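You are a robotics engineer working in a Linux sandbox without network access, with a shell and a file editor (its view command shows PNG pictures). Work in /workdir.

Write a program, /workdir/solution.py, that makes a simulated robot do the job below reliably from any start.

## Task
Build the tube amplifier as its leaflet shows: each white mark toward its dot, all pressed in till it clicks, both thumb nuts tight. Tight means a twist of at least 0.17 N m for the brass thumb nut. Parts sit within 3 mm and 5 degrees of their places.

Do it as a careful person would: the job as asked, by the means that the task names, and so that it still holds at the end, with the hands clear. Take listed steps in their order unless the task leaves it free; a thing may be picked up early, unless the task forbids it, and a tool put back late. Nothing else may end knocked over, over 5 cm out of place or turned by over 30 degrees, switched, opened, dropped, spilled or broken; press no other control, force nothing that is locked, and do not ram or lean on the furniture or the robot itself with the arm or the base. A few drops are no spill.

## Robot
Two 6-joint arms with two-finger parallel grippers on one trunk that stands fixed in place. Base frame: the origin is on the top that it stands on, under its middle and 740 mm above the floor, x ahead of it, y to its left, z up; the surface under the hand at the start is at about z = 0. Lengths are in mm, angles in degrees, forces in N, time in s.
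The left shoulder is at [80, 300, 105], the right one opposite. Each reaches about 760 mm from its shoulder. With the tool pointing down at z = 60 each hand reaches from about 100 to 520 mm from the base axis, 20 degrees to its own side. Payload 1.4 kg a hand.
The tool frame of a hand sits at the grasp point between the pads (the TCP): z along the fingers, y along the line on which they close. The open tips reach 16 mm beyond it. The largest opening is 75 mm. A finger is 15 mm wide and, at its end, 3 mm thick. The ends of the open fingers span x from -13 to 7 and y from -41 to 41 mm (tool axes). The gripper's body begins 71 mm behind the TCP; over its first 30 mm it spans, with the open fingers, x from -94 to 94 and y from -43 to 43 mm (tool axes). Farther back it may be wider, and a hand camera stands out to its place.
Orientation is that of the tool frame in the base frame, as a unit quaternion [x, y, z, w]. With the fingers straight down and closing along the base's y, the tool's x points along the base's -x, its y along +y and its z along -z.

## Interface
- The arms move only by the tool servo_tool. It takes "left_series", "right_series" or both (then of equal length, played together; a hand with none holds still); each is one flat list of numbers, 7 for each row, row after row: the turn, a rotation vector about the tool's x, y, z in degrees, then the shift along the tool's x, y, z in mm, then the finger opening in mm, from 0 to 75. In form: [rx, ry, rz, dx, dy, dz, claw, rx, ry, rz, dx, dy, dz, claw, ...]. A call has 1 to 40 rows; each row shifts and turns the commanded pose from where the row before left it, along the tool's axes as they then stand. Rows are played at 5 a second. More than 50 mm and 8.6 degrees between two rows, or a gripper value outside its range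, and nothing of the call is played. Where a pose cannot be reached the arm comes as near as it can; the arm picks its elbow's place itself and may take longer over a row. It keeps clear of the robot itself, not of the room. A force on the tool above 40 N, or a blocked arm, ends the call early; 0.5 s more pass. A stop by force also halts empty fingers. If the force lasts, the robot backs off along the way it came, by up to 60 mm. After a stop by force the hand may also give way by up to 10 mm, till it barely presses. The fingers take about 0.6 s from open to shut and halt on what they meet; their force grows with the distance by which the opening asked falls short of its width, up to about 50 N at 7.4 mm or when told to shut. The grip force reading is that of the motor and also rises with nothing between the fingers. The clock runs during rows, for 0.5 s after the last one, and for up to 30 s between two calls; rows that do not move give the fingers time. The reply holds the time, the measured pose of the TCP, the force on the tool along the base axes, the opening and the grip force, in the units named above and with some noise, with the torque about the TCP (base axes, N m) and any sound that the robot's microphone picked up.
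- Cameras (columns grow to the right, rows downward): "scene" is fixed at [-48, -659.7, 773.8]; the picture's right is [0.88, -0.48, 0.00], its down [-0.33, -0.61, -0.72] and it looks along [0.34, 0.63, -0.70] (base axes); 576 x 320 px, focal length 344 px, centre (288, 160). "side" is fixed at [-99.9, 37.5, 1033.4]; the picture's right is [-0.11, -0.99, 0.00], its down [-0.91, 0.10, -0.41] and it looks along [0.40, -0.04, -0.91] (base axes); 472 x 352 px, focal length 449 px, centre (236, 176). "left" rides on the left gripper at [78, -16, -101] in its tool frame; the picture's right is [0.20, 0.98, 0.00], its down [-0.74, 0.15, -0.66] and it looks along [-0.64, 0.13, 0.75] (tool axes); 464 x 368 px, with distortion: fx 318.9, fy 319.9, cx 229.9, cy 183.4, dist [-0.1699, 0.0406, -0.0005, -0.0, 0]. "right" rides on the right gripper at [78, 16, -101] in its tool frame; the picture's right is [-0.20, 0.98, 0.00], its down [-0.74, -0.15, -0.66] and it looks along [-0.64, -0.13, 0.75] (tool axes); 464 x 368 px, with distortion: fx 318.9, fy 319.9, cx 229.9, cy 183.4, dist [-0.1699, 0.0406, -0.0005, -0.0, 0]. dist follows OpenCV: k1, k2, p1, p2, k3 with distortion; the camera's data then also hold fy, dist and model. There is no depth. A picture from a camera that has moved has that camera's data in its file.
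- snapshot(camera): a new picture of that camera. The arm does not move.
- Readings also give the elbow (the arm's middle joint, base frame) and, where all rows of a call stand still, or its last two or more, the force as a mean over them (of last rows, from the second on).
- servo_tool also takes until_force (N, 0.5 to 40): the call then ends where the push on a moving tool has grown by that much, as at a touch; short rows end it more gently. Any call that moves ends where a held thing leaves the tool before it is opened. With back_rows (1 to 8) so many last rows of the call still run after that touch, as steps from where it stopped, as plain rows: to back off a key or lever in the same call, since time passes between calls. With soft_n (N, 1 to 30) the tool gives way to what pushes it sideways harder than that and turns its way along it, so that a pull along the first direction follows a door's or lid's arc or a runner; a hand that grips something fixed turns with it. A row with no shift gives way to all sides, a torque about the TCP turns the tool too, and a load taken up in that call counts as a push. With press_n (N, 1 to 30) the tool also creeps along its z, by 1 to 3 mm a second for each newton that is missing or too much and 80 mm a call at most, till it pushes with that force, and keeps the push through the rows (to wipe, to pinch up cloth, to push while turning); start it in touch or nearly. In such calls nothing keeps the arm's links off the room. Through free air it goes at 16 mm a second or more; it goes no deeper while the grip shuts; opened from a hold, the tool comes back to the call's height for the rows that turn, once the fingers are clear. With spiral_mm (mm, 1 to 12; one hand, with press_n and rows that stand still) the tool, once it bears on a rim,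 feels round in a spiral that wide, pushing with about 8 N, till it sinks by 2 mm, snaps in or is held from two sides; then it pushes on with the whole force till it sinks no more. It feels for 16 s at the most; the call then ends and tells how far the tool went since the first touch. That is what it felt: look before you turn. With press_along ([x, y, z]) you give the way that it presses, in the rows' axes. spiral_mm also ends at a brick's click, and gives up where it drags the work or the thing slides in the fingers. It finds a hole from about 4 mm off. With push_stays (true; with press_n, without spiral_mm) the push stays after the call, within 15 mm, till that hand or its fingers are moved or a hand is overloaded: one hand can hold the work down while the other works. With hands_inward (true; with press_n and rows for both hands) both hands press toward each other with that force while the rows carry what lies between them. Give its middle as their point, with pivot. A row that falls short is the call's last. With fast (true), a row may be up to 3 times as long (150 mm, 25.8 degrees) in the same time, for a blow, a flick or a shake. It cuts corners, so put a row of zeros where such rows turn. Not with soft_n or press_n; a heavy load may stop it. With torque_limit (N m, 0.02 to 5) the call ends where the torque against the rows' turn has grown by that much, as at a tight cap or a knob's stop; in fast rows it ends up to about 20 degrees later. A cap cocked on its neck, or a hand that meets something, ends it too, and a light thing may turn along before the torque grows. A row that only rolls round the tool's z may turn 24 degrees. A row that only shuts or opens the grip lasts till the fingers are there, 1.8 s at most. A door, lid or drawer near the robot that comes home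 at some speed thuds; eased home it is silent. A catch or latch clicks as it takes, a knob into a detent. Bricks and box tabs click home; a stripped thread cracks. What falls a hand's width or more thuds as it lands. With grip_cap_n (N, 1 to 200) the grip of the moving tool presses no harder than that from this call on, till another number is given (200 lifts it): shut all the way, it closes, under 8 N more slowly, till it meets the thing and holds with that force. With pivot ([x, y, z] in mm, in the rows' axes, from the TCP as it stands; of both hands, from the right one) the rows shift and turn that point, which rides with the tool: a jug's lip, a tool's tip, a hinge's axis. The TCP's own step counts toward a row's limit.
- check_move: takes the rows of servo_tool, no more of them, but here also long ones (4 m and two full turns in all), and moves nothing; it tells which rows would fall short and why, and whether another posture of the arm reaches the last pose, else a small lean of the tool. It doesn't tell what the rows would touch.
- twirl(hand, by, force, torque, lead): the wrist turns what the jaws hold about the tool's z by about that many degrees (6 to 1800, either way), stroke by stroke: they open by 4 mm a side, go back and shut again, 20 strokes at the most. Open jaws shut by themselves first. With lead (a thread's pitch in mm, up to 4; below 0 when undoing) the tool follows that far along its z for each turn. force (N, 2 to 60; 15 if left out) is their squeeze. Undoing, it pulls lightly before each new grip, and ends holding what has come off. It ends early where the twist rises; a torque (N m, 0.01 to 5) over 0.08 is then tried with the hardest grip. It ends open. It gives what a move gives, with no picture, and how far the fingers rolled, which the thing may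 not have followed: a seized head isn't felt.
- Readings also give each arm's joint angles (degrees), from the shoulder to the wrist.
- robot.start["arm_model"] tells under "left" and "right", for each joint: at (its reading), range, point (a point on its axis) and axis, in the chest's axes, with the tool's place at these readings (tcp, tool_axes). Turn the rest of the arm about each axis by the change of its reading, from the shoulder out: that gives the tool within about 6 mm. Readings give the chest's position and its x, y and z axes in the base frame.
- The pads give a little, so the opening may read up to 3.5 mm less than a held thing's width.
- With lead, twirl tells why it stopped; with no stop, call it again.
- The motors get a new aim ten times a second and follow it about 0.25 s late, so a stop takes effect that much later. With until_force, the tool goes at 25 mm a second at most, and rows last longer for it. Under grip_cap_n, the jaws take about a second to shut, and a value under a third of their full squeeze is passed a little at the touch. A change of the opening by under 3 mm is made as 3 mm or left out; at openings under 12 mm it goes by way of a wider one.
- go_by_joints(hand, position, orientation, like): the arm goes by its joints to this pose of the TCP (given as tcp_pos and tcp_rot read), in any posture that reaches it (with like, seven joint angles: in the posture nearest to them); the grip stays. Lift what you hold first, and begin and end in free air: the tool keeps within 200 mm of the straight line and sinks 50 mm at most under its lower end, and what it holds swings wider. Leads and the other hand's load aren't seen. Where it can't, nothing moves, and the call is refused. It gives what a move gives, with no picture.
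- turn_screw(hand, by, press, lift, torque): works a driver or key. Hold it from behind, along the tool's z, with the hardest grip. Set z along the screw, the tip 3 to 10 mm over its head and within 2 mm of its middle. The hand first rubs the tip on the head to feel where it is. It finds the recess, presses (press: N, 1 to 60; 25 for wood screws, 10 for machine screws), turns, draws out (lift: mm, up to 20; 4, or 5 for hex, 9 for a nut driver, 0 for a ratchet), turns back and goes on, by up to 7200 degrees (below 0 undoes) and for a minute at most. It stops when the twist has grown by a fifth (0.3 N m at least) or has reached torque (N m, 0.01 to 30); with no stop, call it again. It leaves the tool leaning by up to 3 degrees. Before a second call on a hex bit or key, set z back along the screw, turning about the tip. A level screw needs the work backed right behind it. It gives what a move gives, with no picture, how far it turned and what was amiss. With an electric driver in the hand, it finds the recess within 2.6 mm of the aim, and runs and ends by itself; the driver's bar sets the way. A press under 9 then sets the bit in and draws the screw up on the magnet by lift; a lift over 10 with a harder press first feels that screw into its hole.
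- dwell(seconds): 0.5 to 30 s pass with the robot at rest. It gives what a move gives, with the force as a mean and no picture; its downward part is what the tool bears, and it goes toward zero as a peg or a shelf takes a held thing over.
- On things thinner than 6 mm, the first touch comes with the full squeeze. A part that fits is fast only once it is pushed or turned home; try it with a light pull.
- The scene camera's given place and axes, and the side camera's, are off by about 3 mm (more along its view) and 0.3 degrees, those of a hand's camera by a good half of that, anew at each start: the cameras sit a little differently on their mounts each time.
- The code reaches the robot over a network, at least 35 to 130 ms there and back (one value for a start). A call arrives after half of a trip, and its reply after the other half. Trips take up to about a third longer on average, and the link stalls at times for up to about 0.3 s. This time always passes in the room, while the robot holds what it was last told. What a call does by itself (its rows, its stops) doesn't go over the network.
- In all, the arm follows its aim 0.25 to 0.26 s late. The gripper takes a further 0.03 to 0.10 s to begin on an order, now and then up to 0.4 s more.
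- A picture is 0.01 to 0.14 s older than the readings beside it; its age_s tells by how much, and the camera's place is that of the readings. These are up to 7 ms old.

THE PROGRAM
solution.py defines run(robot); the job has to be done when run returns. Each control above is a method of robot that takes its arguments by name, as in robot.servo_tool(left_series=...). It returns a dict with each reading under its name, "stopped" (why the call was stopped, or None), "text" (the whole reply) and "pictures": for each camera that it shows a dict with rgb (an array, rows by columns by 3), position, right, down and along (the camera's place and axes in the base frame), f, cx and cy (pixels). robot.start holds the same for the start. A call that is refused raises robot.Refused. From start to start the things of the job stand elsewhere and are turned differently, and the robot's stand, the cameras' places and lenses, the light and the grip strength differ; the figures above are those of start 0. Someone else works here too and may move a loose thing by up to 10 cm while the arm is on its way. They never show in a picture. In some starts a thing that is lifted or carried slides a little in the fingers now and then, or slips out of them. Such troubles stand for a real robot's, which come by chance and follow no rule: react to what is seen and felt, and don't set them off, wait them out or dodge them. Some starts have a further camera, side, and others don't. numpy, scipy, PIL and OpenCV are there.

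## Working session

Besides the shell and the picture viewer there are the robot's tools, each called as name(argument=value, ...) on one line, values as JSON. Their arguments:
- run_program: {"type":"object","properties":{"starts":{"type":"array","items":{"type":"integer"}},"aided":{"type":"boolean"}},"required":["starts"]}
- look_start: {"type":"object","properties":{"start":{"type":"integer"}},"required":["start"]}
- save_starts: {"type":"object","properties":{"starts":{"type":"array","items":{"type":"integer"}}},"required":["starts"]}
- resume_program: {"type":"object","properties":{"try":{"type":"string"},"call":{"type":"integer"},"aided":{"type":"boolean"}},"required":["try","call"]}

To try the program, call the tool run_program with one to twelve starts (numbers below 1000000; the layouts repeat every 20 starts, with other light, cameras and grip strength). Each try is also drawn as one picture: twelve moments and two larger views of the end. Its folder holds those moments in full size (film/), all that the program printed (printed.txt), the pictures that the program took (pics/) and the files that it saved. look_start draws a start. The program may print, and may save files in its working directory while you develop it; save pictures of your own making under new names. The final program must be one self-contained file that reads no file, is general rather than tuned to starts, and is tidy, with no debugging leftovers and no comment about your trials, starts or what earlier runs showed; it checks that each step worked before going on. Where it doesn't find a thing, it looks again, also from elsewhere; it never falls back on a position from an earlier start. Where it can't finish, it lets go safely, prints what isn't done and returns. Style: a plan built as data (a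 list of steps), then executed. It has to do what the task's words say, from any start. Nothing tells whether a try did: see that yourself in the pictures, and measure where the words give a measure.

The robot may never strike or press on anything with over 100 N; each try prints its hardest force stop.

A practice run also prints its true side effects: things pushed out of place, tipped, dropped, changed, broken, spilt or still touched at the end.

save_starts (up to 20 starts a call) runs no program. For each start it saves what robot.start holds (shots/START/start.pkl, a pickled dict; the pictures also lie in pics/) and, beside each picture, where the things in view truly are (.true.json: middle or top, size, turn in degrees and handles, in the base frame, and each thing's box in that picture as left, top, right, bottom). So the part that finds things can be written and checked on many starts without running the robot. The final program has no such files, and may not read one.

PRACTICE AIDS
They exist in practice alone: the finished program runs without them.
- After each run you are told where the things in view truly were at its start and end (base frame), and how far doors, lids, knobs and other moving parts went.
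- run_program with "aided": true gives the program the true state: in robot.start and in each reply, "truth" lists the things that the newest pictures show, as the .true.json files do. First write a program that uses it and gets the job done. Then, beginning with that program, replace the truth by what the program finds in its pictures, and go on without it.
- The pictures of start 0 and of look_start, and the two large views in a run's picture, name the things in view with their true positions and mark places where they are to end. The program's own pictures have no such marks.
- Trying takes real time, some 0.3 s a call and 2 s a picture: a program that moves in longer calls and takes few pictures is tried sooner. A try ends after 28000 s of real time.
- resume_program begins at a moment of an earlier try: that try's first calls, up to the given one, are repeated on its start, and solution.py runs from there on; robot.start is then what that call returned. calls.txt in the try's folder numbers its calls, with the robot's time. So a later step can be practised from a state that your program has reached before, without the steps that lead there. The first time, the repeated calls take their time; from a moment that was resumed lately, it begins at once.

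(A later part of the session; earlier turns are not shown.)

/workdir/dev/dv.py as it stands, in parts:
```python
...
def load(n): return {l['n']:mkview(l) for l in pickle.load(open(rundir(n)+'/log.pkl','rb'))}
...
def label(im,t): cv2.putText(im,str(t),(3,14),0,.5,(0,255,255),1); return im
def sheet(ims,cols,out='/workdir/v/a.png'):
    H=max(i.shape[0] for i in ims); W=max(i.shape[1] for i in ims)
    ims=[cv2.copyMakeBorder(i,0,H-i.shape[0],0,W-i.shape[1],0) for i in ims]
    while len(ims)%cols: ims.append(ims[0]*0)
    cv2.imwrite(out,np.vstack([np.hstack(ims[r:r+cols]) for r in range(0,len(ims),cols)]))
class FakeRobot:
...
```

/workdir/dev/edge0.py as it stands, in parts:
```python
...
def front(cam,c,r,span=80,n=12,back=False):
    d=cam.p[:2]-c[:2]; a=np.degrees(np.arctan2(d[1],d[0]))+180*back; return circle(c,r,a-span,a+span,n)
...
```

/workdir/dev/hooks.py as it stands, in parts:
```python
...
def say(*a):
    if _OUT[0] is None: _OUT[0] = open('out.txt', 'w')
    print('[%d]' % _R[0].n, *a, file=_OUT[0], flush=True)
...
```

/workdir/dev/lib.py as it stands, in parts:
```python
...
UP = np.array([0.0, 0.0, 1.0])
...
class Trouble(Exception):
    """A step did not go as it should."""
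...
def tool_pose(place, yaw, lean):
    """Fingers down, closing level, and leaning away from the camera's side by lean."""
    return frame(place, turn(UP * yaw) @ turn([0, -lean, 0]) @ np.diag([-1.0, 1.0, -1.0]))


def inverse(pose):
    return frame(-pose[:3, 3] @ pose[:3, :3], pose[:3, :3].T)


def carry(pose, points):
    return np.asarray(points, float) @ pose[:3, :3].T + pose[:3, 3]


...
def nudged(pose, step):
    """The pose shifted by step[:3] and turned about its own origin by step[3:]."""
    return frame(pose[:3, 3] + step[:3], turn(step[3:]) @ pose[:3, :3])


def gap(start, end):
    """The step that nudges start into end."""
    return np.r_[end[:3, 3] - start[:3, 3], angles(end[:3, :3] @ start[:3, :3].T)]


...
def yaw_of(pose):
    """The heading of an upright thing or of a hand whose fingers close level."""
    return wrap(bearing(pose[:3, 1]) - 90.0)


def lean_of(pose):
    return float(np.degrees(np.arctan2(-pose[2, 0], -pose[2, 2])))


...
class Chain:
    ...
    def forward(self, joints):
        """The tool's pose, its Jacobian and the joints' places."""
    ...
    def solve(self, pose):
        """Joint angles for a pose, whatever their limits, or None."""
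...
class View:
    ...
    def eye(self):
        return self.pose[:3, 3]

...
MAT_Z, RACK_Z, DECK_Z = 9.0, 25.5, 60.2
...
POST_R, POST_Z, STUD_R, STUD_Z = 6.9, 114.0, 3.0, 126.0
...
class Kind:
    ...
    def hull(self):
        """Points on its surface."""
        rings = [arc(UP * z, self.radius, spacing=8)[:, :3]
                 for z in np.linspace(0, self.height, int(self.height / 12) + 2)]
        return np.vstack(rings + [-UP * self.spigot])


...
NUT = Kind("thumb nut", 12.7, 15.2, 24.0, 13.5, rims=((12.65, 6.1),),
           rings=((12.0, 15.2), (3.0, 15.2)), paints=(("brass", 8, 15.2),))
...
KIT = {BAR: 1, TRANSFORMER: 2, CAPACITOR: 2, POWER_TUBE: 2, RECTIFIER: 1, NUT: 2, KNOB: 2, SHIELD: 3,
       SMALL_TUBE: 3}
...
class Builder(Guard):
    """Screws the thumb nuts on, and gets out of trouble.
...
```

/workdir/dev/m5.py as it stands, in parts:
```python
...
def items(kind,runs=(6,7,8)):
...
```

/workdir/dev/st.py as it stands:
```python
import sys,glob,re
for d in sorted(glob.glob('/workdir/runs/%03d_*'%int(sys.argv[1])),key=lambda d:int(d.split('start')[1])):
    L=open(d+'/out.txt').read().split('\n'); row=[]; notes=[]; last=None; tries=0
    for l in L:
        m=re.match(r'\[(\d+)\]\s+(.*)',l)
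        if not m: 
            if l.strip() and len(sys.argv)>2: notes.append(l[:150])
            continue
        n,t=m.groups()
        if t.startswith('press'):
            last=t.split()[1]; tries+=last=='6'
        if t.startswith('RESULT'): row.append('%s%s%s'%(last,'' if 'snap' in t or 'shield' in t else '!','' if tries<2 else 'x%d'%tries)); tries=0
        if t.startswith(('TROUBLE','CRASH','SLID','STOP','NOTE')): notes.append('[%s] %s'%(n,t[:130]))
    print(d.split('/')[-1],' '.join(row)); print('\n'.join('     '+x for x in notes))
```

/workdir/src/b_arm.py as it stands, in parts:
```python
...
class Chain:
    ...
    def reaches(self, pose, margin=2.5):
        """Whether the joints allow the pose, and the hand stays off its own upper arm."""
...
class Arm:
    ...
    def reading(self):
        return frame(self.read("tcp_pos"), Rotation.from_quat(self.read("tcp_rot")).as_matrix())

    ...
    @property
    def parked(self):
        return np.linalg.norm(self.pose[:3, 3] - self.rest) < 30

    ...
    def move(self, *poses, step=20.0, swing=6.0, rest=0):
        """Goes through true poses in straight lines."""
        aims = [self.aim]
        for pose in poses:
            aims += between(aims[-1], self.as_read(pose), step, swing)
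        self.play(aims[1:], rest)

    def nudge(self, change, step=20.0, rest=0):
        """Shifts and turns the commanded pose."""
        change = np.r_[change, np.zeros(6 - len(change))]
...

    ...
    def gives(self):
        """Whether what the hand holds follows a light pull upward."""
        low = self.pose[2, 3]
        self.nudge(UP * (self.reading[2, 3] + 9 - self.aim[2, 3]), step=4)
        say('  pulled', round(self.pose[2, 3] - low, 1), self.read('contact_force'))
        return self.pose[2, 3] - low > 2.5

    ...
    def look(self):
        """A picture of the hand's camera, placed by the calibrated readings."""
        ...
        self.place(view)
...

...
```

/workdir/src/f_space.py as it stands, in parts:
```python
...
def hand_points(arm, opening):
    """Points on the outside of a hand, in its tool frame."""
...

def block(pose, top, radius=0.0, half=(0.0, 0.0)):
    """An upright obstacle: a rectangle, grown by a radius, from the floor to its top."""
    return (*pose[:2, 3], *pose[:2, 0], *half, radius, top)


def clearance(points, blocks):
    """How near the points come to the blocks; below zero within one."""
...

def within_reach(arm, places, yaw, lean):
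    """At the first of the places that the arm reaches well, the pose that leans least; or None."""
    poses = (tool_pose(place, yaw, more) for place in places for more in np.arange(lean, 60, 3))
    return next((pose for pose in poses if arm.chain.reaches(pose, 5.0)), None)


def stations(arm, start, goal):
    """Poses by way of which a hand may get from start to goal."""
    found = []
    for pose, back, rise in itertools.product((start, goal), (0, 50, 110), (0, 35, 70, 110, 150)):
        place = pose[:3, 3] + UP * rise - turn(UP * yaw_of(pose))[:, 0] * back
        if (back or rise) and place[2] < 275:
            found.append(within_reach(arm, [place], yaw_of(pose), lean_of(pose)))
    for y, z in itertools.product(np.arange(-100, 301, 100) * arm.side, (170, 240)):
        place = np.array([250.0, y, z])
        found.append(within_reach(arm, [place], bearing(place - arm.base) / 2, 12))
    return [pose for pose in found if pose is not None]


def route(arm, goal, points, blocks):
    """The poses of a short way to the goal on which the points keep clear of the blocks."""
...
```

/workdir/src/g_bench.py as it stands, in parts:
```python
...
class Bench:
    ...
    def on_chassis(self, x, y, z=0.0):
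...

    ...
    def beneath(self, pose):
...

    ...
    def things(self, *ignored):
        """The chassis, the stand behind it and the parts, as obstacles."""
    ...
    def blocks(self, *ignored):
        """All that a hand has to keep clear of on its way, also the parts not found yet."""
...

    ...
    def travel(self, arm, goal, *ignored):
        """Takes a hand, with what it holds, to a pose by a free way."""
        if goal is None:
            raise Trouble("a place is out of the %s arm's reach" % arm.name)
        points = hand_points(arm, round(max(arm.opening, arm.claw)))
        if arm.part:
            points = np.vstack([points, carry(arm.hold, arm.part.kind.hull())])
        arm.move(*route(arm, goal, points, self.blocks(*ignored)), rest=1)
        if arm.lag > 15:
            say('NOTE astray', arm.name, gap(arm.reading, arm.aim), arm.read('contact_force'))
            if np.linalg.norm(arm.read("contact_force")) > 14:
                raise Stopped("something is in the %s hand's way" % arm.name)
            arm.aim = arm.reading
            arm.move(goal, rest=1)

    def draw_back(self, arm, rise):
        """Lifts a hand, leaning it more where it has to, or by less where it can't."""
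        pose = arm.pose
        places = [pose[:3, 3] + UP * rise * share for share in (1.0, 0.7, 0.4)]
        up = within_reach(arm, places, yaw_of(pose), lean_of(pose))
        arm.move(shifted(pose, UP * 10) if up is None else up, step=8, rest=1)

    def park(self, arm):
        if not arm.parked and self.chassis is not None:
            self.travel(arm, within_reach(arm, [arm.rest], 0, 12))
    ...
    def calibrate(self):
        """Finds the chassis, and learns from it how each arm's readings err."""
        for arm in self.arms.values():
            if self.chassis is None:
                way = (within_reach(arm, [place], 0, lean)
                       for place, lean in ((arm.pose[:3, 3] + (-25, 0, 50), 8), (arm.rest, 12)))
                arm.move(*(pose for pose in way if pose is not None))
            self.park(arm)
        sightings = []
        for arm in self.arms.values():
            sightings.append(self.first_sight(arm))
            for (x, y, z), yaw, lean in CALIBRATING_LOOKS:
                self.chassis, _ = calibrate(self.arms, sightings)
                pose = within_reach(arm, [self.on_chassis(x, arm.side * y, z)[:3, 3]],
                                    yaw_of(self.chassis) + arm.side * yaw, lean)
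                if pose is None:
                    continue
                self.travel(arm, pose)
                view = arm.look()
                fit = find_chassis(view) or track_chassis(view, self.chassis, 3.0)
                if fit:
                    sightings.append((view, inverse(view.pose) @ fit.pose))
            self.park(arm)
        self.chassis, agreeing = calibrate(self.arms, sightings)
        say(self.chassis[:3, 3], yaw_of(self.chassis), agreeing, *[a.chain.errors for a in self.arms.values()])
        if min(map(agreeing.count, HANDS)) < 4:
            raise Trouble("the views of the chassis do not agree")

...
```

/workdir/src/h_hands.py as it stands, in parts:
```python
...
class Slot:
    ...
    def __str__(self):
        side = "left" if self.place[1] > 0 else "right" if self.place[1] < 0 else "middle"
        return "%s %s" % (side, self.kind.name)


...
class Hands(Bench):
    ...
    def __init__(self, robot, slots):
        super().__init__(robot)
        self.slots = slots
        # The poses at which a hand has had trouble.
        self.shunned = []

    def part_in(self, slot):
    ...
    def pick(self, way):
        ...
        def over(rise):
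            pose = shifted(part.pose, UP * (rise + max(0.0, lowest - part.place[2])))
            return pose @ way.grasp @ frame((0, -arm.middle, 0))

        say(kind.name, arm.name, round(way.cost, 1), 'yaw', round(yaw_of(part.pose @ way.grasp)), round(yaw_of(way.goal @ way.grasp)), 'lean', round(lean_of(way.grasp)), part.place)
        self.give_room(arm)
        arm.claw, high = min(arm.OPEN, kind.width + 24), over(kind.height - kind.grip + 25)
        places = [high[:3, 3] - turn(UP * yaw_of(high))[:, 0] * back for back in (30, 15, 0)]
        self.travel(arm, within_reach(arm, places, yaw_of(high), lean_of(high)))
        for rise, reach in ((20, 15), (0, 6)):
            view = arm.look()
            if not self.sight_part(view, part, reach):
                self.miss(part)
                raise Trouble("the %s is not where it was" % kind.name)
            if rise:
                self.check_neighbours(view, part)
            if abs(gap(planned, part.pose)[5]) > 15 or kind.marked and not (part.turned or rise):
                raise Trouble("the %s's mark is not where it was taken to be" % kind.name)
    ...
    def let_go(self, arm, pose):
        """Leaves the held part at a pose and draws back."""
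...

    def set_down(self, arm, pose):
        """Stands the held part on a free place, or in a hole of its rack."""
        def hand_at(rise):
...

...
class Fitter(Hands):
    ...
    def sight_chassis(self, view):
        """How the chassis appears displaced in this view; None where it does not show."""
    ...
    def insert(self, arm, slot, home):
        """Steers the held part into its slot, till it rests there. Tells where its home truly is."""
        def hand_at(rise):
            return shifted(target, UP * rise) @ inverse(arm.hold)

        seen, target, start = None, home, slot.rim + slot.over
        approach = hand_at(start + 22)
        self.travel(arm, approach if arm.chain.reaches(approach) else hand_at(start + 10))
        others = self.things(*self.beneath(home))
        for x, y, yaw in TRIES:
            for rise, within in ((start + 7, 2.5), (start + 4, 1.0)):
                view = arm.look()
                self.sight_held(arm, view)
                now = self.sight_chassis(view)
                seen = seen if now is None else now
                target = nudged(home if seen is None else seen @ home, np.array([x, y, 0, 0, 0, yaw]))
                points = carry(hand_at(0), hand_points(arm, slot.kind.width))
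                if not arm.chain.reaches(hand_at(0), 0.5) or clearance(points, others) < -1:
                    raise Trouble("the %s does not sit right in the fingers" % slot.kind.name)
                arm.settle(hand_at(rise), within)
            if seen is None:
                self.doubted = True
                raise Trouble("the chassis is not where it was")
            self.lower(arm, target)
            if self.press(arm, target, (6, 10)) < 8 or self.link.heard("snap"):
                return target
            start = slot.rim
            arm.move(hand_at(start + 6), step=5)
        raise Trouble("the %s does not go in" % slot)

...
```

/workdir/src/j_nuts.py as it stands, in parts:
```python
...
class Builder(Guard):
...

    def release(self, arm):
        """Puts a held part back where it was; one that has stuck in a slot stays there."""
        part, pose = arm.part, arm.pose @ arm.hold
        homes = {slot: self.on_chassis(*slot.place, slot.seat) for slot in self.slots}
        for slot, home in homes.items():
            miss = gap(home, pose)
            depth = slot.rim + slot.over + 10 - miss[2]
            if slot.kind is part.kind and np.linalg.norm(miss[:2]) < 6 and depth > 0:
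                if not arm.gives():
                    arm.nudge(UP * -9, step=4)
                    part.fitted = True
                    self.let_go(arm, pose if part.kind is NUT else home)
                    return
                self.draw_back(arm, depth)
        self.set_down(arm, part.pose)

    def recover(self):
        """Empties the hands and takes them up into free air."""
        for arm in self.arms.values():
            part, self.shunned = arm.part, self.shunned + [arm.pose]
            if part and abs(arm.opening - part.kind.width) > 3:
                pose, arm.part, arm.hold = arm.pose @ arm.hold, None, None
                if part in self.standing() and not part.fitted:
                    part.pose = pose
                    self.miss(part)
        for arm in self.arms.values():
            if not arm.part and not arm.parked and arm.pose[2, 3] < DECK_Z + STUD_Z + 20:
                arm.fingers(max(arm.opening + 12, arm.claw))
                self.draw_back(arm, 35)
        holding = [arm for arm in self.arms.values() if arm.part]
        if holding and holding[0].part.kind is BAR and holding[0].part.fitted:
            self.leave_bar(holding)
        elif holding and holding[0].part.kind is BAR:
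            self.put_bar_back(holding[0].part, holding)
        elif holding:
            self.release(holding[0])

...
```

```bash
cd /workdir; cp -r src dev/src_before_lying; ./p <<'E'
# reach with a lesser margin where there is no other
cut('src/f_space.py','def within_reach','def stations','''def within_reach(arm, places, yaw, lean, margins=(5.0,)):
    """At the first of the places that the arm reaches well, the pose that leans least; or None."""
    for margin, place, more in itertools.product(margins, places, np.arange(lean, 60, 3)):
        pose = tool_pose(place, yaw, more)
        if arm.chain.reaches(pose, margin):
            return pose
    return None


''')
cut('src/g_bench.py','    def draw_back','    def park','''    def draw_back(self, arm, rise):
        """Lifts a hand, leaning it more where it has to, or by less where it can't."""
        pose = arm.pose
        places = [pose[:3, 3] + UP * rise * share for share in (1.0, 0.7, 0.4, 0.2)]
        up = within_reach(arm, places, yaw_of(pose), lean_of(pose), (5.0, 2.0))
        if up is not None:
            arm.move(up, step=8, rest=1)

''')
sub('src/g_bench.py','''        points = hand_points(arm, round(max(arm.opening, arm.claw)))
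        if arm.part:
            points = np.vstack([points, carry(arm.hold, arm.part.kind.hull())])
        arm.move(*route(arm, goal, points, self.blocks(*ignored)), rest=1)''','''        arm.move(*route(arm, goal, hand_and_load(arm), self.blocks(*ignored)), rest=1)''')
sub('src/f_space.py','''def block(pose''','''def hand_and_load(arm):
    """Points on a hand as it is now, and on what it holds."""
    points = hand_points(arm, round(max(arm.opening, arm.claw)))
    return np.vstack([points, carry(arm.hold, arm.part.kind.hull())]) if arm.part else points


def block(pose''')
sub('src/j_nuts.py','''            if not arm.part and not arm.parked and arm.pose[2, 3] < DECK_Z + STUD_Z + 20:
''','''            if not arm.part and clearance(carry(arm.pose, hand_and_load(arm)), self.blocks()) < 15:
''')
# the pre-grasp pose
sub('src/h_hands.py','''        self.travel(arm, within_reach(arm, places, yaw_of(high), lean_of(high)))
''','''        before = within_reach(arm, places, yaw_of(high), lean_of(high), (5.0, 2.5))
        self.attempted = over(0)
        self.travel(arm, over(35) if before is None else before)
''')
sub('src/h_hands.py','''        # The poses at which a hand has had trouble.
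        self.shunned = []
''','''        # The grasp that was last attempted, and the poses at which a hand has had trouble.
        self.attempted, self.shunned = np.eye(4), []
''')
sub('src/j_nuts.py','''        for arm in self.arms.values():
            part, self.shunned = arm.part, self.shunned + [arm.pose]
''','''        self.shunned += [self.attempted] + [arm.pose for arm in self.arms.values()]
        for arm in self.arms.values():
            part = arm.part
''')
# the pull test
sub('src/b_arm.py','''        low = self.pose[2, 3]
        self.nudge(UP * (self.reading[2, 3] + 9 - self.aim[2, 3]), step=4)
''','''        low = self.pose[2, 3]
        self.nudge(UP * (9 + max(0.0, self.reading[2, 3] - self.aim[2, 3])), step=4)
''')
cut('src/j_nuts.py','    def release','    def recover','''    def release(self, arm):
        """Puts a held part back where it was; one that has gone into a slot stays there."""
        part, pose = arm.part, arm.pose @ arm.hold
        for slot in self.slots:
            home = self.on_chassis(*slot.place, slot.seat)
            miss = gap(home, pose)
            depth = slot.rim + slot.over + 10 - miss[2]
            if slot.kind is not part.kind or np.linalg.norm(miss[:2]) > 6 or depth < 0:
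                continue
            if part.kind is NUT and not arm.gives():
                arm.nudge(UP * -9, step=4)
                home = arm.pose @ arm.hold
            elif part.kind is NUT or miss[2] > slot.rim - 4:
                self.draw_back(arm, depth)
                break
            part.fitted = True
            return self.let_go(arm, home)
        return self.set_down(arm, part.pose)

''')
sub('src/h_hands.py','''        side = "left" if self.place[1] > 0 else "right" if self.place[1] < 0 else "middle"
        return "%s %s" % (side, self.kind.name)''','''        side = "left " if self.place[1] > 0 else "right " if self.place[1] < 0 else "middle "
        return side * (KIT[self.kind] > 1) + self.kind.name''')
# the chassis, where little of it shows
sub('src/h_hands.py','''        seen, target, start = None, home, slot.rim + slot.over
        approach = hand_at(start + 22)
        self.travel(arm, approach if arm.chain.reaches(approach) else hand_at(start + 10))
        others = self.things(*self.beneath(home))
''','''        def approach():
            high = hand_at(start + 22)
            self.travel(arm, high if arm.chain.reaches(high) else hand_at(start + 10))

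        target, start = home, slot.rim + slot.over
        approach()
        seen = self.sight_chassis(arm.look())
        if seen is None:
            seen = self.confirm_chassis(arm)
            approach()
        others = self.things(*self.beneath(home))
''')
E
grep -n "def insert" -A42 src/h_hands.py | head -60
```

```text
317:    def insert(self, arm, slot, home):
318-        """Steers the held part into its slot, till it rests there. Tells where its home truly is."""
319-        def hand_at(rise):
320-            return shifted(target, UP * rise) @ inverse(arm.hold)
321-
322-        def approach():
323-            high = hand_at(start + 22)
324-            self.travel(arm, high if arm.chain.reaches(high) else hand_at(start + 10))
325-
326-        target, start = home, slot.rim + slot.over
327-        approach()
328-        seen = self.sight_chassis(arm.look())
329-        if seen is None:
330-            seen = self.confirm_chassis(arm)
331-            approach()
332-        others = self.things(*self.beneath(home))
333-        for x, y, yaw in TRIES:
334-            for rise, within in ((start + 7, 2.5), (start + 4, 1.0)):
335-                view = arm.look()
336-                self.sight_held(arm, view)
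337-                now = self.sight_chassis(view)
338-                seen = seen if now is None else now
339-                target = nudged(home if seen is None else seen @ home, np.array([x, y, 0, 0, 0, yaw]))
340-                points = carry(hand_at(0), hand_points(arm, slot.kind.width))
341-                if not arm.chain.reaches(hand_at(0), 0.5) or clearance(points, others) < -1:
342-                    raise Trouble("the %s does not sit right in the fingers" % slot.kind.name)
343-                arm.settle(hand_at(rise), within)
344-            if seen is None:
345-                self.doubted = True
346-                raise Trouble("the chassis is not where it was")
347-            self.lower(arm, target)
348-            if self.press(arm, target, (6, 10)) < 8 or self.link.heard("snap"):
349-                return target
350-            start = slot.rim
351-            arm.move(hand_at(start + 6), step=5)
352-        raise Trouble("the %s does not go in" % slot)
353-
354-    def press(self, arm, home, forces):
355-        """Presses straight down, ever harder till a click. Tells how far above home the part is."""
356-        rest, lever = arm.aim, home[:3, 3] - arm.pose[:3, 3]
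357-        last, rise = 0, gap(home, arm.pose @ arm.hold)[2]
358-
359-        def push(pushes, pause=0):
```

```bash
cd /workdir; grep -c "chassis [0-9]* None" runs/039_*/out.txt runs/032_*/out.txt | tr '\n' ' '; echo; grep -h -B1 -A3 "chassis [0-9]* None" runs/039_start{22,23,29,33,35,36,37,38,39}/out.txt | cut -c1-100 | head -50
```

```text
runs/039_start22/out.txt:0 runs/039_start23/out.txt:1 runs/039_start29/out.txt:0 runs/039_start33/out.txt:3 runs/039_start35/out.txt:0 runs/039_start36/out.txt:0 runs/039_start37/out.txt:1 runs/039_start38/out.txt:0 runs/039_start39/out.txt:0 runs/039_start7010/out.txt:8 runs/039_start8011/out.txt:2 runs/039_start9012/out.txt:1 runs/032_start0/out.txt:4 runs/032_start1/out.txt:5 runs/032_start3/out.txt:2 runs/032_start4/out.txt:4 runs/032_start5/out.txt:2 runs/032_start6/out.txt:4 runs/032_start7/out.txt:4 runs/032_start8/out.txt:3 
[225]   held 225 0.93 [ 0.1 -0.4  0.6  0.2  0.3 -0.3]
[225]   chassis 225 None
[226]   down 22.9 [ 9.  -8.1 20.5 -1.6 -1.5 -0.1] [ 2.1 -0.9 -0.6]
[227]   down 20.4 [ 4.  -4.2 20.8 -1.1 -0.8 -0. ] [-2.5  2.7 -4.3]
[228]   down 17.9 [ 0.4 -1.4 16.2 -0.3  0.2 -0. ] [ 0.   0.6 -3.1]
--
[190]   held 190 0.88 [-0.6 -0.  -0.  -0.3 -0.8 -0. ]
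[190]   chassis 190 None
[194]   held 194 0.86 [-0.5  0.  -0.2 -0.4 -0.8 -0.1]
[194]   chassis 194 None
[198] TROUBLE fit the left capacitor the chassis is not where it was
[198] == state trouble
[201]   pulled 7.9 [-4.8  5.7 -5.3]
--
[244]   held 244 0.84 [ 0.1  0.1  0.  -0.5 -0.6 -0.3]
[244]   chassis 244 None
[250]   down 18.0 [ 0.7 -1.4 15.3 -0.5  0.   0.1] [ 6.8 -6.1  3.6]
[251]   down 15.5 [ 0.1  0.  13.6 -0.1  0.   0.1] [-2.5  1.9 -3.4]
[252]   down 13.0 [-0.2 -0.2 13.4 -0.4 -0.2  0.2] [ 2.8 -1.1  1.8]
--
[182]   held 182 0.81 [ 0.1 -0.1 -0.2 -0.8 -0.9 -0.9]
[182]   chassis 182 None
[188]   down 12.6 [ 0.1 -0.3 13.3 -0.   0.1 -0.1] [ 1.6 -2.   0.9]
[189]   down 10.1 [-0.1 -0.3 12.9 -0.   0.1 -0.1] [ 0.4 -1.   0.2]
[190]   down 7.6 [-0.8 -0.9 12.8 -0.2 -0.  -0.2] [ 5.5 -4.5  4. ]
```

```bash
cd /workdir; ./p <<'E'
sub('src/h_hands.py','''        target, start = home, slot.rim + slot.over
        approach()
        seen = self.sight_chassis(arm.look())
        if seen is None:
            seen = self.confirm_chassis(arm)
            approach()
''','''        seen, target, start = None, home, slot.rim + slot.over
        approach()
''')
sub('src/h_hands.py','''                seen = seen if now is None else now
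                target = nudged(home if seen is None else seen @ home, np.array([x, y, 0, 0, 0, yaw]))
''','''                if now is None and seen is None:
                    now = self.confirm_chassis(arm)
                    approach()
                seen = seen if now is None else now
                target = nudged(seen @ home, np.array([x, y, 0, 0, 0, yaw]))
''')
sub('src/h_hands.py','''            if seen is None:
                self.doubted = True
                raise Trouble("the chassis is not where it was")
''','')
sub('src/h_hands.py','''    def insert(self, arm, slot, home):''','''    def confirm_chassis(self, arm):
        """How the chassis appears displaced when it is seen from the front."""
        places = [self.on_chassis(-95, 30 * arm.side, z)[:3, 3] for z in (130, 150, 170)]
        poses = (within_reach(arm, [place], yaw_of(self.chassis), 10) for place in places)
        self.travel(arm, next((pose for pose in poses if pose is not None and clearance(
            carry(pose, hand_and_load(arm)), self.blocks()) > 10), None))
        seen = self.sight_chassis(arm.look())
        say('NOTE confirmed chassis', seen is not None)
        if seen is None:
            self.doubted = True
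            raise Trouble("the chassis is not where it was")
        return seen

    def insert(self, arm, slot, home):''')
E
sed -n '/^\[21[0-9]\]/,/^\[235\]/p' runs/039_start23/out.txt | cut -c1-150; grep "^21[5-9] \|^22[0-8] " runs/039_start23/io.txt | cut -c1-200; ./p <<'E'
J=pk((39,23),'joints')
for n,h,poses,aim,j,rd,part,fn in J:
    if 214<=n<=230: print(n,h,fn,j.round(0),len(poses),aim[:3,3].round(0),rd[:3,3].round(0),round(lean_of(rd)),round(yaw_of(rd)))
E
```

```text
[212]   down 16.4 [-1.1  1.1 17.   0.3  0.1 -0.2] [-0.1 -0.5 -0.9]
[213]   down 13.9 [-4.3  3.6 14.1  1.   0.8  0.4] [ 6.5 -5.6  5.2]
[214]   down 11.4 [-4.7  5.  13.3  0.9  0.8  0.4] [ 2.2 -2.2  3.3]
[215]   down 8.9 [-4.4  5.3 12.9  0.4  0.5 -0.1] [ 1.7 -2.2  3.7]
[217]   press 6 [-5.2  5.1 11.6  0.8  1.1 -0.2] [-6.6  5.   1. ] []
[218]   press 10 [-5.7  4.8 10.6  0.7  1.1 -0.2] [-2.1  2.4  6.6] []
[221]   held 221 0.94 [ 0.1 -0.4  0.7  0.2  0.3 -0.3]
[221]   chassis 221 (39, 0.89, array([ 1.1, -3.4,  2.1,  0.1,  0.2,  0.1]))
[225]   held 225 0.93 [ 0.1 -0.4  0.6  0.2  0.3 -0.3]
[225]   chassis 225 None
[226]   down 22.9 [ 9.  -8.1 20.5 -1.6 -1.5 -0.1] [ 2.1 -0.9 -0.6]
[227]   down 20.4 [ 4.  -4.2 20.8 -1.1 -0.8 -0. ] [-2.5  2.7 -4.3]
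[228]   down 17.9 [ 0.4 -1.4 16.2 -0.3  0.2 -0. ] [ 0.   0.6 -3.1]
[229]   down 15.4 [-6.4  3.1 14.2  0.6  1.2 -0.1] [ 2.8 -3.7  0.4]
[230]   down 12.9 [-7.3  5.4 13.7  0.9  1.3  0. ] [-2.9  3.8 -4.4]
[231]   down 10.4 [-8.7  7.  13.6  1.1  1.4  0.2] [-3.1  2.7 -3.3]
[232]   down 7.9 [-7.3  6.6 13.6  0.8  0.9  0.1] [ 5.2 -5.2  7.1]
[234]   press 6 [-4.1  4.6 12.1  1.   0.8 -0. ] [-5.6  5.2  1.3] []
[235]   press 10 [-4.6  4.1 11.   0.8  1.  -0. ] [-5.8  4.7  3.5] []
215 319.2 servo left 3 {} [396.0, -20.0, 150.2] F [1.7, -2.2, 3.7] M [0.1, -0.01, 0.04] g 33.9 60.2
216 319.9 servo left 1 {} [395.8, -20.1, 149.7] F [-5.8, 5.2, -5.0] M [0.0, -0.06, 0.0] g 33.9 60.1
217 321.3 servo left 4 {} [395.7, -20.5, 148.5] F [-6.6, 5.0, 1.0] M [-0.03, -0.01, 0.06] g 33.9 59.6
218 322.5 servo left 3 {} [395.2, -20.7, 147.5] F [-2.1, 2.4, 6.6] M [-0.02, 0.02, -0.02] g 33.9 59.7
219 323.9 servo left 4 {} [394.5, -19.5, 150.1] F [-2.7, 2.2, -2.4] M [-0.03, -0.05, -0.01] g 33.9 60.2
220 325.0 servo left 3 {} [402.4, -27.0, 155.9] F [1.9, -2.4, 0.6] M [-0.05, 0.0, -0.01] g 33.9 60.0
221 snapshot left
222 325.9 servo left 1 {} [406.1, -29.0, 160.7] F [-6.7, 7.6, -5.6] M [-0.18, -0.16, -0.04] g 33.9 60.1
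223 326.8 servo left 1 {} [405.8, -29.8, 157.1] F [-5.0, 6.2, -6.0] M [-0.18, -0.23, 0.03] g 33.9 60.5
224 327.6 servo left 1 {} [411.6, -32.1, 164.5] F [0.6, -1.9, -2.1] M [-0.24, -0.23, 0.06] g 33.9 59.8
225 snapshot left
226 329.1 servo left 4 {} [411.3, -31.6, 159.1] F [2.1, -0.9, -0.6] M [-0.35, -0.34, -0.03] g 33.9 60.1
227 330.4 servo left 4 {} [407.0, -28.2, 158.9] F [-2.5, 2.7, -4.3] M [-0.36, -0.37, -0.02] g 33.9 60.2
228 331.4 servo left 2 {} [404.1, -26.1, 153.5] F [0.0, 0.6, -3.1] M [-0.34, -0.41, 0.02] g 33.9 60.1
214 left lower [ 44.  38.  47.  78. 102.  43.] 2 [393. -17. 149.] [396. -21. 150.] 20 0
215 left lower [ 44.  37.  49.  76. 101.  42.] 3 [395. -20. 146.] [396. -20. 150.] 21 -1
216 left lower [ 44.  38.  48.  77. 101.  42.] 1 [395. -20. 149.] [396. -20. 150.] 20 -1
217 left press [ 44.  38.  48.  77. 101.  42.] 3 [393. -17. 131.] [396. -20. 148.] 20 -1
218 left press [ 44.  38.  48.  76. 101.  42.] 2 [391. -15. 118.] [395. -21. 148.] 20 -1
219 left press [ 44.  38.  48.  77. 102.  42.] 4 [395. -20. 148.] [394. -20. 150.] 20 -1
220 left insert [ 44.  40.  44.  78. 102.  42.] 3 [400. -25. 158.] [402. -27. 156.] 22 -1
222 left settle [ 44.  40.  42.  78. 102.  42.] 1 [401. -23. 160.] [406. -29. 161.] 23 -1
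223 left settle [ 44.  40.  42.  78. 101.  42.] 1 [398. -20. 159.] [406. -30. 157.] 22 -1
224 left settle [ 44.  41.  40.  77. 101.  42.] 1 [396. -16. 161.] [412. -32. 164.] 23 -1
226 left lower [ 44.  41.  41.  77. 101.  42.] 4 [391. -12. 159.] [411. -32. 159.] 23 -1
227 left lower [ 44.  40.  42.  78. 101.  42.] 4 [387.  -8. 156.] [407. -28. 159.] 22 -1
228 left lower [ 44.  40.  43.  78. 101.  42.] 2 [385.  -6. 154.] [404. -26. 154.] 21 -1
229 left lower [ 44.  40.  45.  78. 101.  42.] 2 [384.  -5. 151.] [398. -22. 151.] 20 -1
230 left lower [ 44.  39.  46.  78. 101.  42.] 3 [388.  -7. 149.] [398. -20. 150.] 20 -1
```

```bash
cd /workdir; sed -n '/fit the right capacitor/,/RESULT/p' runs/039_start23/out.txt | cut -c1-130 | grep -v "down" | head -50; grep "^20[3-9] \|^21[0-4] \|^22[9] \|^23[0-9] \|^24[0-9] " runs/039_start23/io.txt | grep -v snap | cut -c1-120; ./p <<'E'
V=load((39,23)); sheet([label(big(V[n],1),n) for n in V if 200<=n<=250][:6],3)
E
```

```text
[140] == state fit the right capacitor
[140] capacitor right 2.0 yaw 17 10 lean 10 [ 414.9 -416.1   26.2]
[142]   seen 142 0.92
[144]   seen 144 0.93
[145]   at [ 2.1  1.8 -0.6  0.1  0.1  1.9] [-0.   0.1  1.1  0.1 -0.2  0.1]
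[148]   held 148 0.96 [ 0.2 -0.1  0.   0.2  0.3  0.2]
[148] == state picked
[150]   held 150 0.9 [ 0.3 -0.   0.1  0.1  0.3  0.2]
[150]   chassis 150 (59, 0.86, array([ 0. ,  0.2,  0.3, -0.1,  0.1, -0.1]))
[151]   held 151 0.91 [ 0.2 -0.   0.2  0.2  0.3  0.2]
[151]   chassis 151 (59, 0.86, array([ 0. ,  0.2,  0.3, -0.1,  0.1, -0.1]))
[162]   press 6 [-0.6  0.2 10.3 -0.1  0.3 -0.2] [-0.9 -1.1  2.4] []
[163]   press 10 [-0.7 -0.1  6.3 -0.2  0.6 -0.3] [0.6 1.5 7.4] []
[165]   press 14 [-0.8 -0.   4.8 -0.1  0.3 -0.2] [ 1.   1.7 12.5] []
[166]   press 18 [-1.1 -0.   3.3  0.   0.5 -0.2] [-4.4 -2.  12.3] []
[167]   press 22 [-1.5  0.1  1.  -0.2  0.6 -0.2] [-0.4  0.1 16.3] []
[168]   press 26 [-1.6 -0.1 -1.8 -0.4  0.8 -0.1] [-3.3 -0.9 20. ] ['heard: snap']
[169] RESULT right capacitor ['heard: snap']
203 309.6 servo left 1 {} [404.6, -26.9, 157.7] F [1.5, -2.4, 0.0] M [-0.16, -0.14, -0.03] g 33.9 60.6
204 310.3 servo left 1 {} [405.0, -26.9, 159.0] F [5.2, -6.2, 1.9] M [-0.14, -0.1, 0.03] g 33.9 59.9
205 311.1 servo left 1 {} [401.7, -25.8, 158.0] F [5.0, -4.4, 0.2] M [-0.18, -0.16, 0.0] g 33.9 60.1
207 312.0 servo left 1 {} [401.3, -25.6, 157.7] F [3.2, -2.3, 0.4] M [-0.16, -0.18, -0.03] g 33.9 60.2
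208 312.8 servo left 1 {} [398.8, -23.4, 155.9] F [2.3, -1.6, -2.3] M [-0.17, -0.19, -0.03] g 33.9 59.7
209 313.5 servo left 1 {} [400.5, -24.9, 159.9] F [-5.4, 5.9, -5.5] M [-0.23, -0.25, 0.0] g 33.9 60.1
210 314.3 servo left 1 {} [399.2, -26.0, 158.5] F [-0.4, -0.1, -2.2] M [-0.17, -0.19, -0.01] g 33.9 59.8
211 315.1 servo left 1 {} [398.5, -25.0, 156.6] F [-0.4, 0.3, -1.5] M [-0.21, -0.19, 0.02] g 33.9 59.9
212 316.1 servo left 2 {} [398.8, -24.1, 154.5] F [-0.1, -0.5, -0.9] M [-0.15, -0.14, -0.02] g 33.9 59.6
213 317.0 servo left 2 {} [396.2, -22.2, 151.0] F [6.5, -5.6, 5.2] M [-0.09, -0.01, -0.07] g 33.9 59.4
214 318.0 servo left 2 {} [396.0, -20.8, 150.3] F [2.2, -2.2, 3.3] M [0.0, 0.02, 0.05] g 33.9 59.9
229 332.4 servo left 2 {} [398.2, -22.5, 150.6] F [2.8, -3.7, 0.4] M [-0.16, -0.13, 0.01] g 33.9 60.2
230 333.6 servo left 3 {} [397.6, -20.4, 149.9] F [-2.9, 3.8, -4.4] M [-0.28, -0.19, 0.02] g 33.9 59.9
231 334.7 servo left 3 {} [396.3, -18.9, 149.6] F [-3.1, 2.7, -3.3] M [-0.18, -0.12, 0.01] g 33.9 60.0
232 336.1 servo left 4 {} [397.3, -19.1, 149.9] F [5.2, -5.2, 7.1] M [0.0, 0.1, 0.03] g 33.9 59.7
233 336.9 servo left 1 {} [396.1, -18.6, 150.1] F [-2.3, 2.8, -3.7] M [-0.19, -0.06, -0.03] g 33.9 60.2
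234 338.3 servo left 4 {} [400.3, -21.2, 148.5] F [-5.6, 5.2, 1.3] M [-0.23, -0.19, 0.04] g 33.9 60.0
235 339.4 servo left 3 {} [399.9, -21.7, 147.4] F [-5.8, 4.7, 3.5] M [-0.02, -0.05, 0.0] g 33.9 59.6
236 340.8 servo left 4 {} [399.2, -19.3, 150.3] F [1.9, -4.3, 3.7] M [-0.04, 0.02, 0.02] g 33.9 60.0
237 342.3 servo left 4 {} [408.3, -27.3, 154.5] F [-5.6, 5.1, -4.5] M [-0.16, -0.13, -0.01] g 33.9 59.9
239 343.2 servo left 1 {} [403.4, -26.1, 155.0] F [-4.1, 5.0, -4.6] M [-0.14, -0.12, -0.04] g 33.9 60.0
240 343.9 servo left 1 {} [400.6, -24.5, 158.3] F [2.7, -2.3, 0.3] M [-0.06, -0.08, 0.0] g 33.9 59.8
242 344.9 servo left 1 {} [399.5, -24.2, 156.4] F [2.5, -2.3, 0.7] M [-0.09, -0.07, 0.01] g 33.9 60.7
243 345.6 servo left 1 {} [402.6, -28.3, 162.0] F [-2.9, 3.5, -3.8] M [-0.13, -0.17, -0.01] g 33.9 59.8
244 346.4 servo left 1 {} [398.7, -25.2, 154.5] F [-4.8, 5.6, -5.2] M [-0.15, -0.16, -0.03] g 33.9 60.5
245 347.2 servo left 1 {} [400.4, -26.8, 157.9] F [-4.9, 6.5, -5.3] M [-0.15, -0.15, -0.05] g 33.9 60.1
246 348.1 servo left 1 {} [400.0, -25.6, 155.9] F [-6.9, 7.5, -7.2] M [-0.17, -0.23, -0.02] g 33.9 59.9
247 349.2 servo left 2 {} [399.4, -25.7, 153.7] F [6.1, -6.6, 3.0] M [-0.06, -0.08, 0.02] g 33.9 60.0
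248 350.2 servo left 2 {} [398.2, -24.7, 151.4] F [5.4, -4.5, 3.5] M [-0.03, 0.0, -0.05] g 33.9 60.0
249 351.2 servo left 2 {} [398.8, -24.9, 150.3] F [3.0, -2.5, 2.4] M [-0.04, -0.04, -0.03] g 33.9 59.9
```

View /workdir/v/a.png

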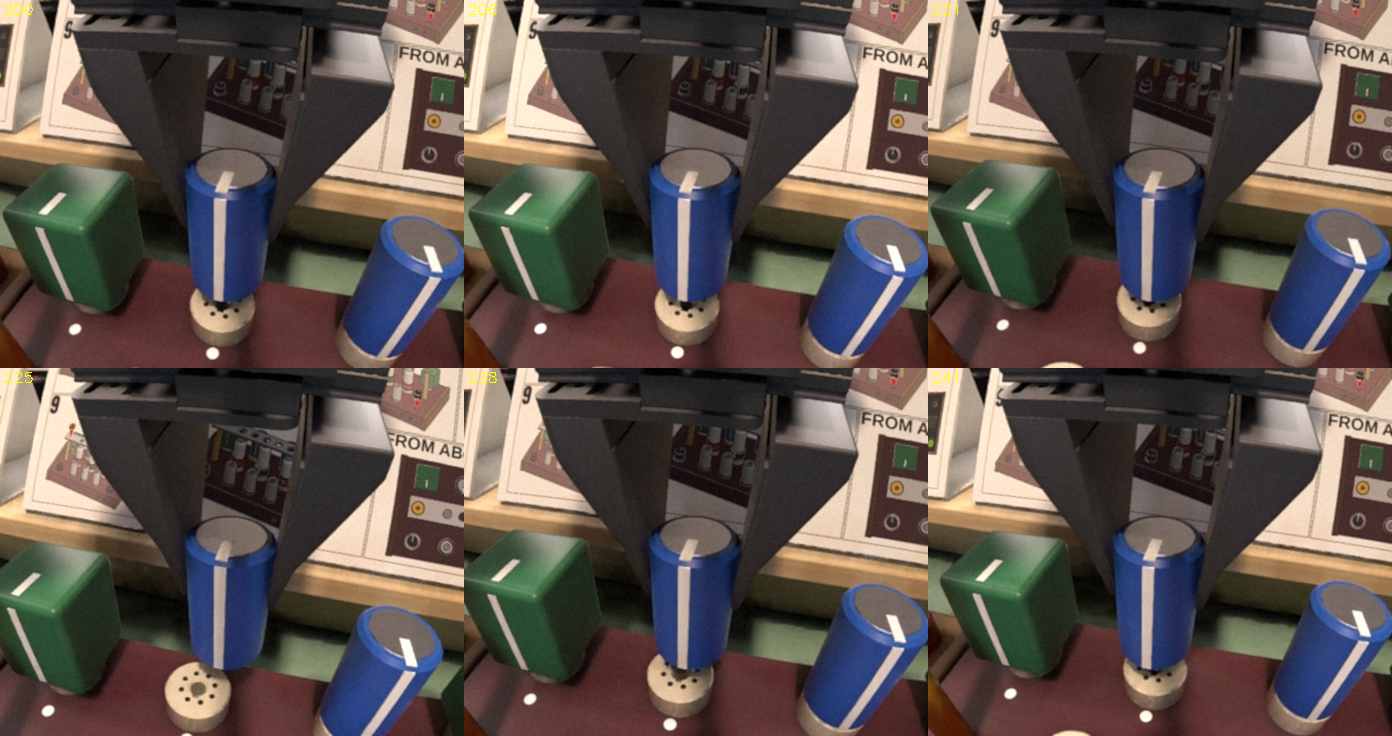

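```bash
cd /workdir; python3 dev/st.py 39 | grep "^039"; python3 dev/st.py 32 | grep "^032"; ./p <<'E'
import re
# miss at the moment of first bearing (first 'press 6' of each try)
for d in sorted(glob.glob('/workdir/runs/039_*')):
    out=[]
    for l in open(d+'/out.txt'):
        m=re.match(r'\[(\d+)\]\s+press 6 \[(.*?)\]',l)
        if m: g=np.array(m.group(2).split(),float); out.append(np.hypot(*g[:2]))
    print(d.split('/')[-1],np.array(out).round(1).tolist())
E
```

```text
039_start22 26 26 22 22 22 18 22 18 18 18 22x2 22 22x2 22 22 22! 22!
039_start23 26 26 26 22x4 26 18 14 18 18 10 22 22 22 18 22x2 22! 22!
039_start29 22 26 22 22 18 22 22 18 18 18 18 22 22 18 18
039_start33 22 26 22 18 26 18 22 18 18 18 18 22 22 22 26 26! 26!
039_start35 22 22 26 18 14 18 26 18 14x2 18 18 22 22 18 18 18! 18!
039_start36 26 22 22 22 22 14 18 18 18 18 18 22x2 22 18 22 22! 22!
039_start37 22 22 22 22 18 14 14 18 18x2 18 18 22 22 26 22 22! 22!
039_start38 22 26 26 18 14 18 18 18 18 18 18 22x3 22 22 22 22! 22!
039_start39 26 22 22 22 22 18 22 18 18x4 18 22x2 22x2 22 18 18 18! 18!
039_start7010 12! 12!x2 12!x2 12!x2 12!x3 12!x2 12!x2 12!x2 12!x2 12!x2 12x2 12x2 12 12! 12!x3 38!x2 38!
039_start8011 
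039_start9012 22x3 18x3 22x2 14x2 18 18x8 18x2 18
032_start0 18 22 22 18 10 22 18 18x2 18 18x2 20 20x2 20x2 26 22
032_start1 26 18 18 18 26 18 22 14 18 18 20x2 20x2 20 22x2 22
032_start3 26 22 22 18x2 18 22 14 18 14 18 20 20 20 22
032_start4 22 26 22 18 18 18 18 18 18x2 18 20x2 20 20 22 18
032_start5 26 26 18 18x2 22 26 18 18x4 18 10 20x2 20 20 18 22
032_start6 26 22 22 22 14 22 22 18 18 18 20 20x2 20 26 26
032_start7 22 22 26 22 14 18 26 18 18 18 20 20 20 18 18
032_start8 26 22 22 18x2 18 18 14 18 18 18 20 20 20 22 22
039_start22 [0.4, 0.1, 1.5, 1.1, 0.4, 0.5, 0.5, 0.6, 0.9, 0.9, 2.6, 0.5, 0.9, 2.8, 0.2, 0.2, 0.7]
039_start23 [0.9, 0.2, 0.6, 3.7, 7.3, 6.2, 1.1, 0.4, 0.6, 0.4, 0.7, 0.7, 2.5, 0.6, 3.0, 0.9, 0.6, 1.6, 1.0]
039_start29 [0.6, 0.4, 0.9, 0.8, 0.5, 0.3, 0.6, 0.6, 1.8, 0.5, 0.6, 1.4, 1.1, 0.4, 0.9]
039_start33 [0.0, 0.1, 0.7, 1.1, 0.6, 0.2, 1.1, 0.6, 0.6, 1.2, 2.0, 0.5, 0.2, 0.3, 0.4]
039_start35 [0.7, 0.3, 1.2, 0.8, 0.4, 0.7, 0.8, 1.1, 0.4, 0.5, 1.3, 0.2, 1.6, 0.4, 0.9, 0.6]
039_start36 [0.3, 0.4, 1.4, 1.2, 0.1, 0.2, 0.2, 0.7, 0.6, 0.4, 1.3, 1.2, 0.1, 1.6, 0.8, 0.7]
039_start37 [0.8, 0.3, 1.6, 2.2, 1.0, 0.2, 0.4, 0.7, 2.1, 1.5, 0.9, 1.7, 2.4, 0.6, 0.4, 0.5]
039_start38 [0.5, 0.4, 1.4, 1.7, 0.5, 0.4, 0.9, 0.4, 0.8, 1.8, 1.7, 2.3, 0.4, 1.2, 0.3, 0.3, 0.1]
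039_start39 [0.4, 1.3, 0.4, 1.1, 0.6, 0.7, 0.4, 0.5, 0.6, 1.5, 1.6, 0.4, 0.8, 2.9, 0.4, 3.2, 0.6, 0.7, 0.8, 1.5]
039_start7010 [0.3, 0.7, 0.8, 0.6, 0.7, 1.8, 1.0, 3.1, 0.3, 0.4, 1.4, 0.7, 0.9, 0.7, 2.5, 1.4, 0.3, 1.5, 0.7, 1.5, 0.6, 0.7, 3.4, 0.7, 1.2, 0.6, 1.6, 1.3, 0.7, 1.9, 0.7]
039_start8011 [0.3]
039_start9012 [0.7, 1.2, 0.6, 0.6, 3.2, 1.1, 0.5, 0.6, 2.1, 0.4, 0.2, 1.0, 0.7, 1.6, 1.2, 0.6, 0.4, 1.3, 0.7, 0.7, 0.9, 0.9, 1.4]
```

```bash
cd /workdir; ./p <<'E'
for st in (23,39,22,36):
    J=pk((39,st),'joints'); B=Builder(FakeRobot(st%20),[])
    for h,a in B.arms.items():
        R=[]; last=None
        for n,hh,poses,aim,j,rd,part,fn in J:
            if hh!=h: continue
            # joint aim, by the change from the reading
            q=a.chain.solve(a.chain.forward(j)[0]@inverse(rd)@aim)
            if q is not None and last is not None and fn in('settle','lower') and part not in('transformer',): R.append(np.r_[j-last,q-j])
            last=j
        R=np.array(R); s=''
        for k in range(6):
            up=R[R[:,k]>0.25,6+k]; dn=R[R[:,k]<-0.25,6+k]
            s+=' | J%d %+.2f(%.2f) %+.2f(%.2f)'%(k+1,np.median(up) if len(up) else 9,np.std(up) if len(up) else 9,np.median(dn) if len(dn) else 9,np.std(dn) if len(dn) else 9)
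        print(st,h[0],len(R),s)
J=pk((39,23),'joints'); B=Builder(FakeRobot(3),[]); a=B.arms['left']
for n,hh,poses,aim,j,rd,part,fn in J:
    if 200<=n<=232:
        q=a.chain.solve(a.chain.forward(j)[0]@inverse(rd)@aim); print(n,fn[:5],j,q-j)
E
```

```text
23 l 198  | J1 +0.08(0.11) -0.09(0.22) | J2 +0.32(0.34) -0.26(0.36) | J3 -0.09(0.41) -0.65(0.43) | J4 +0.77(1.18) -0.06(0.63) | J5 +0.11(0.14) -0.19(0.23) | J6 +0.21(0.25) +0.01(0.13)
23 r 119  | J1 +0.03(0.22) +0.07(0.14) | J2 +0.17(0.24) -0.30(0.29) | J3 +0.28(0.25) -0.68(0.30) | J4 +0.42(0.28) -0.41(0.27) | J5 +0.26(0.33) -0.09(0.18) | J6 +0.07(0.21) -0.13(0.16)
39 l 189  | J1 +0.17(0.19) -0.04(0.13) | J2 +0.37(0.40) -0.15(0.34) | J3 +0.20(0.38) +0.07(0.49) | J4 -0.08(0.33) -0.31(0.34) | J5 +0.32(0.26) -0.07(0.26) | J6 +0.16(0.20) -0.00(0.16)
39 r 131  | J1 +0.04(0.19) -0.07(0.25) | J2 +0.23(0.21) -0.19(0.31) | J3 +0.21(0.29) -0.12(0.37) | J4 -0.08(0.17) -0.42(0.25) | J5 +0.10(0.12) -0.19(0.20) | J6 +0.08(0.32) -0.07(0.16)
22 l 187  | J1 -0.10(0.08) +0.02(0.08) | J2 +0.18(0.19) -0.19(0.25) | J3 +0.13(0.36) +0.06(0.50) | J4 -0.12(0.34) -0.31(0.26) | J5 +0.28(0.24) -0.10(0.17) | J6 +0.05(0.11) +0.06(0.17)
22 r 125  | J1 +0.12(0.18) -0.23(0.10) | J2 +0.12(0.30) -0.32(0.27) | J3 +0.12(0.34) -0.32(0.32) | J4 +0.13(0.30) -0.25(0.27) | J5 -0.01(0.25) -0.24(0.14) | J6 +0.01(0.23) -0.27(0.15)
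36 l 155  | J1 +0.06(0.15) -0.00(0.15) | J2 +0.22(0.17) -0.29(0.41) | J3 +0.33(0.29) -0.07(0.43) | J4 -0.03(0.19) -0.48(0.25) | J5 +0.13(0.03) -0.15(0.20) | J6 +0.08(0.13) -0.03(0.09)
36 r 122  | J1 +0.17(0.15) -0.11(0.03) | J2 +0.26(0.20) -0.22(0.23) | J3 +0.17(0.32) -0.37(0.29) | J4 +0.12(0.22) -0.36(0.30) | J5 -0.06(0.36) -0.22(0.13) | J6 +0.23(0.25) -0.11(0.11)
201 settl [ 44.   40.   42.8  77.4 101.5  42.2] [-0.01  0.13 -0.71  2.06 -0.15 -0.03]
202 settl [ 44.   40.   43.2  77.6 101.4  42.2] [ 0.01 -0.16 -0.8   2.6  -0.19 -0.04]
203 settl [ 44.   39.8  43.1  77.7 101.4  42.3] [ 0.06 -0.49 -0.24  2.81 -0.17 -0.04]
204 settl [ 43.9  39.8  42.9  77.7 101.4  42.2] [ 0.18 -0.55 -0.1   3.43 -0.    0.2 ]
205 settl [ 44.1  39.5  43.5  78.  101.4  42.3] [ 0.06 -0.52 -0.31  3.52 -0.03  0.14]
207 settl [ 44.1  39.4  43.6  78.  101.3  42.3] [ 0.14 -0.71  0.13  3.49  0.08  0.16]
208 settl [ 44.1  39.1  44.5  78.2 101.3  42.3] [ 0.16 -0.61 -0.2   3.19  0.07  0.05]
209 settl [ 44.1  39.1  43.8  78.1 101.3  42.3] [ 0.24 -0.13 -0.21  3.49  0.19  0.18]
210 settl [ 44.4  39.2  43.9  78.1 101.7  42.4] [-0.04  0.02 -0.32  3.66 -0.12  0.16]
211 settl [ 44.4  39.2  44.2  78.2 101.6  42.4] [-0.13  0.05 -0.47  3.54 -0.12  0.16]
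212 lower [ 44.3  39.3  44.6  78.1 101.6  42.4] [-0.13 -0.08 -0.1   3.05 -0.19  0.24]
213 lower [ 44.3  39.   45.8  78.  101.7  42.8] [-0.24 -0.49  0.56  1.52 -0.4  -0.27]
214 lower [ 44.2  38.4  46.8  77.5 101.6  42.8] [-0.16 -0.35  0.86  0.39 -0.4  -0.46]
215 lower [ 44.1  37.4  48.7  76.1 101.4  42.2] [-0.06  0.57 -0.1   0.28 -0.31 -0.11]
216 lower [ 44.1  37.8  48.   76.7 101.4  42.2] [-0.05  0.32 -0.43  0.44 -0.24 -0.15]
217 press [ 44.1  38.1  47.8  76.8 101.3  42.2] [-0.06  1.72  0.81  0.66 -0.07 -0.08]
218 press [ 44.1  37.9  48.4  76.4 101.2  42.1] [-0.11  2.96  1.28  1.03 -0.03 -0.14]
219 press [ 44.2  37.7  48.   76.9 101.5  42.2] [-0.18  0.37 -0.1  -0.11 -0.43 -0.15]
220 inser [ 44.2  39.7  43.7  77.6 101.5  42.3] [-0.01 -0.22 -0.26  0.93 -0.1   0.07]
222 settl [ 44.   39.9  42.4  77.5 101.5  42.3] [-0.15  0.47 -1.07  2.62 -0.4  -0.12]
223 settl [ 44.   40.3  42.4  77.5 101.2  42.3] [-0.32  0.18 -1.4   3.7  -0.37 -0.39]
224 settl [ 43.7  40.7  40.5  77.3 101.   41.8] [-0.27 -0.21  0.18  5.03 -0.44 -0.01]
226 lower [ 43.6  41.1  40.8  77.4 100.8  41.8] [-0.16 -0.48 -0.13  6.61 -0.24  0.1 ]
227 lower [ 43.7  40.2  42.2  77.6 100.7  41.9] [-0.11 -0.37  0.28  6.54 -0.02  0.09]
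228 lower [ 43.7  40.3  43.2  77.8 100.7  41.9] [-0.1  -0.5  -0.03  6.51  0.15  0.03]
229 lower [ 43.9  39.6  44.8  78.3 100.6  42. ] [-0.23 -0.43  0.    5.07  0.37  0.  ]
230 lower [ 43.8  39.2  45.5  78.2 100.7  42. ] [-0.18 -0.3   0.34  3.62  0.54 -0.01]
231 lower [ 43.7  38.8  46.2  78.1 100.8  42.1] [-0.18 -0.02  0.54  1.92  0.59 -0.23]
232 lower [ 43.7  38.4  46.9  77.4 100.9  42.1] [-0.19  0.69  0.06  1.2   0.53 -0.26]
```

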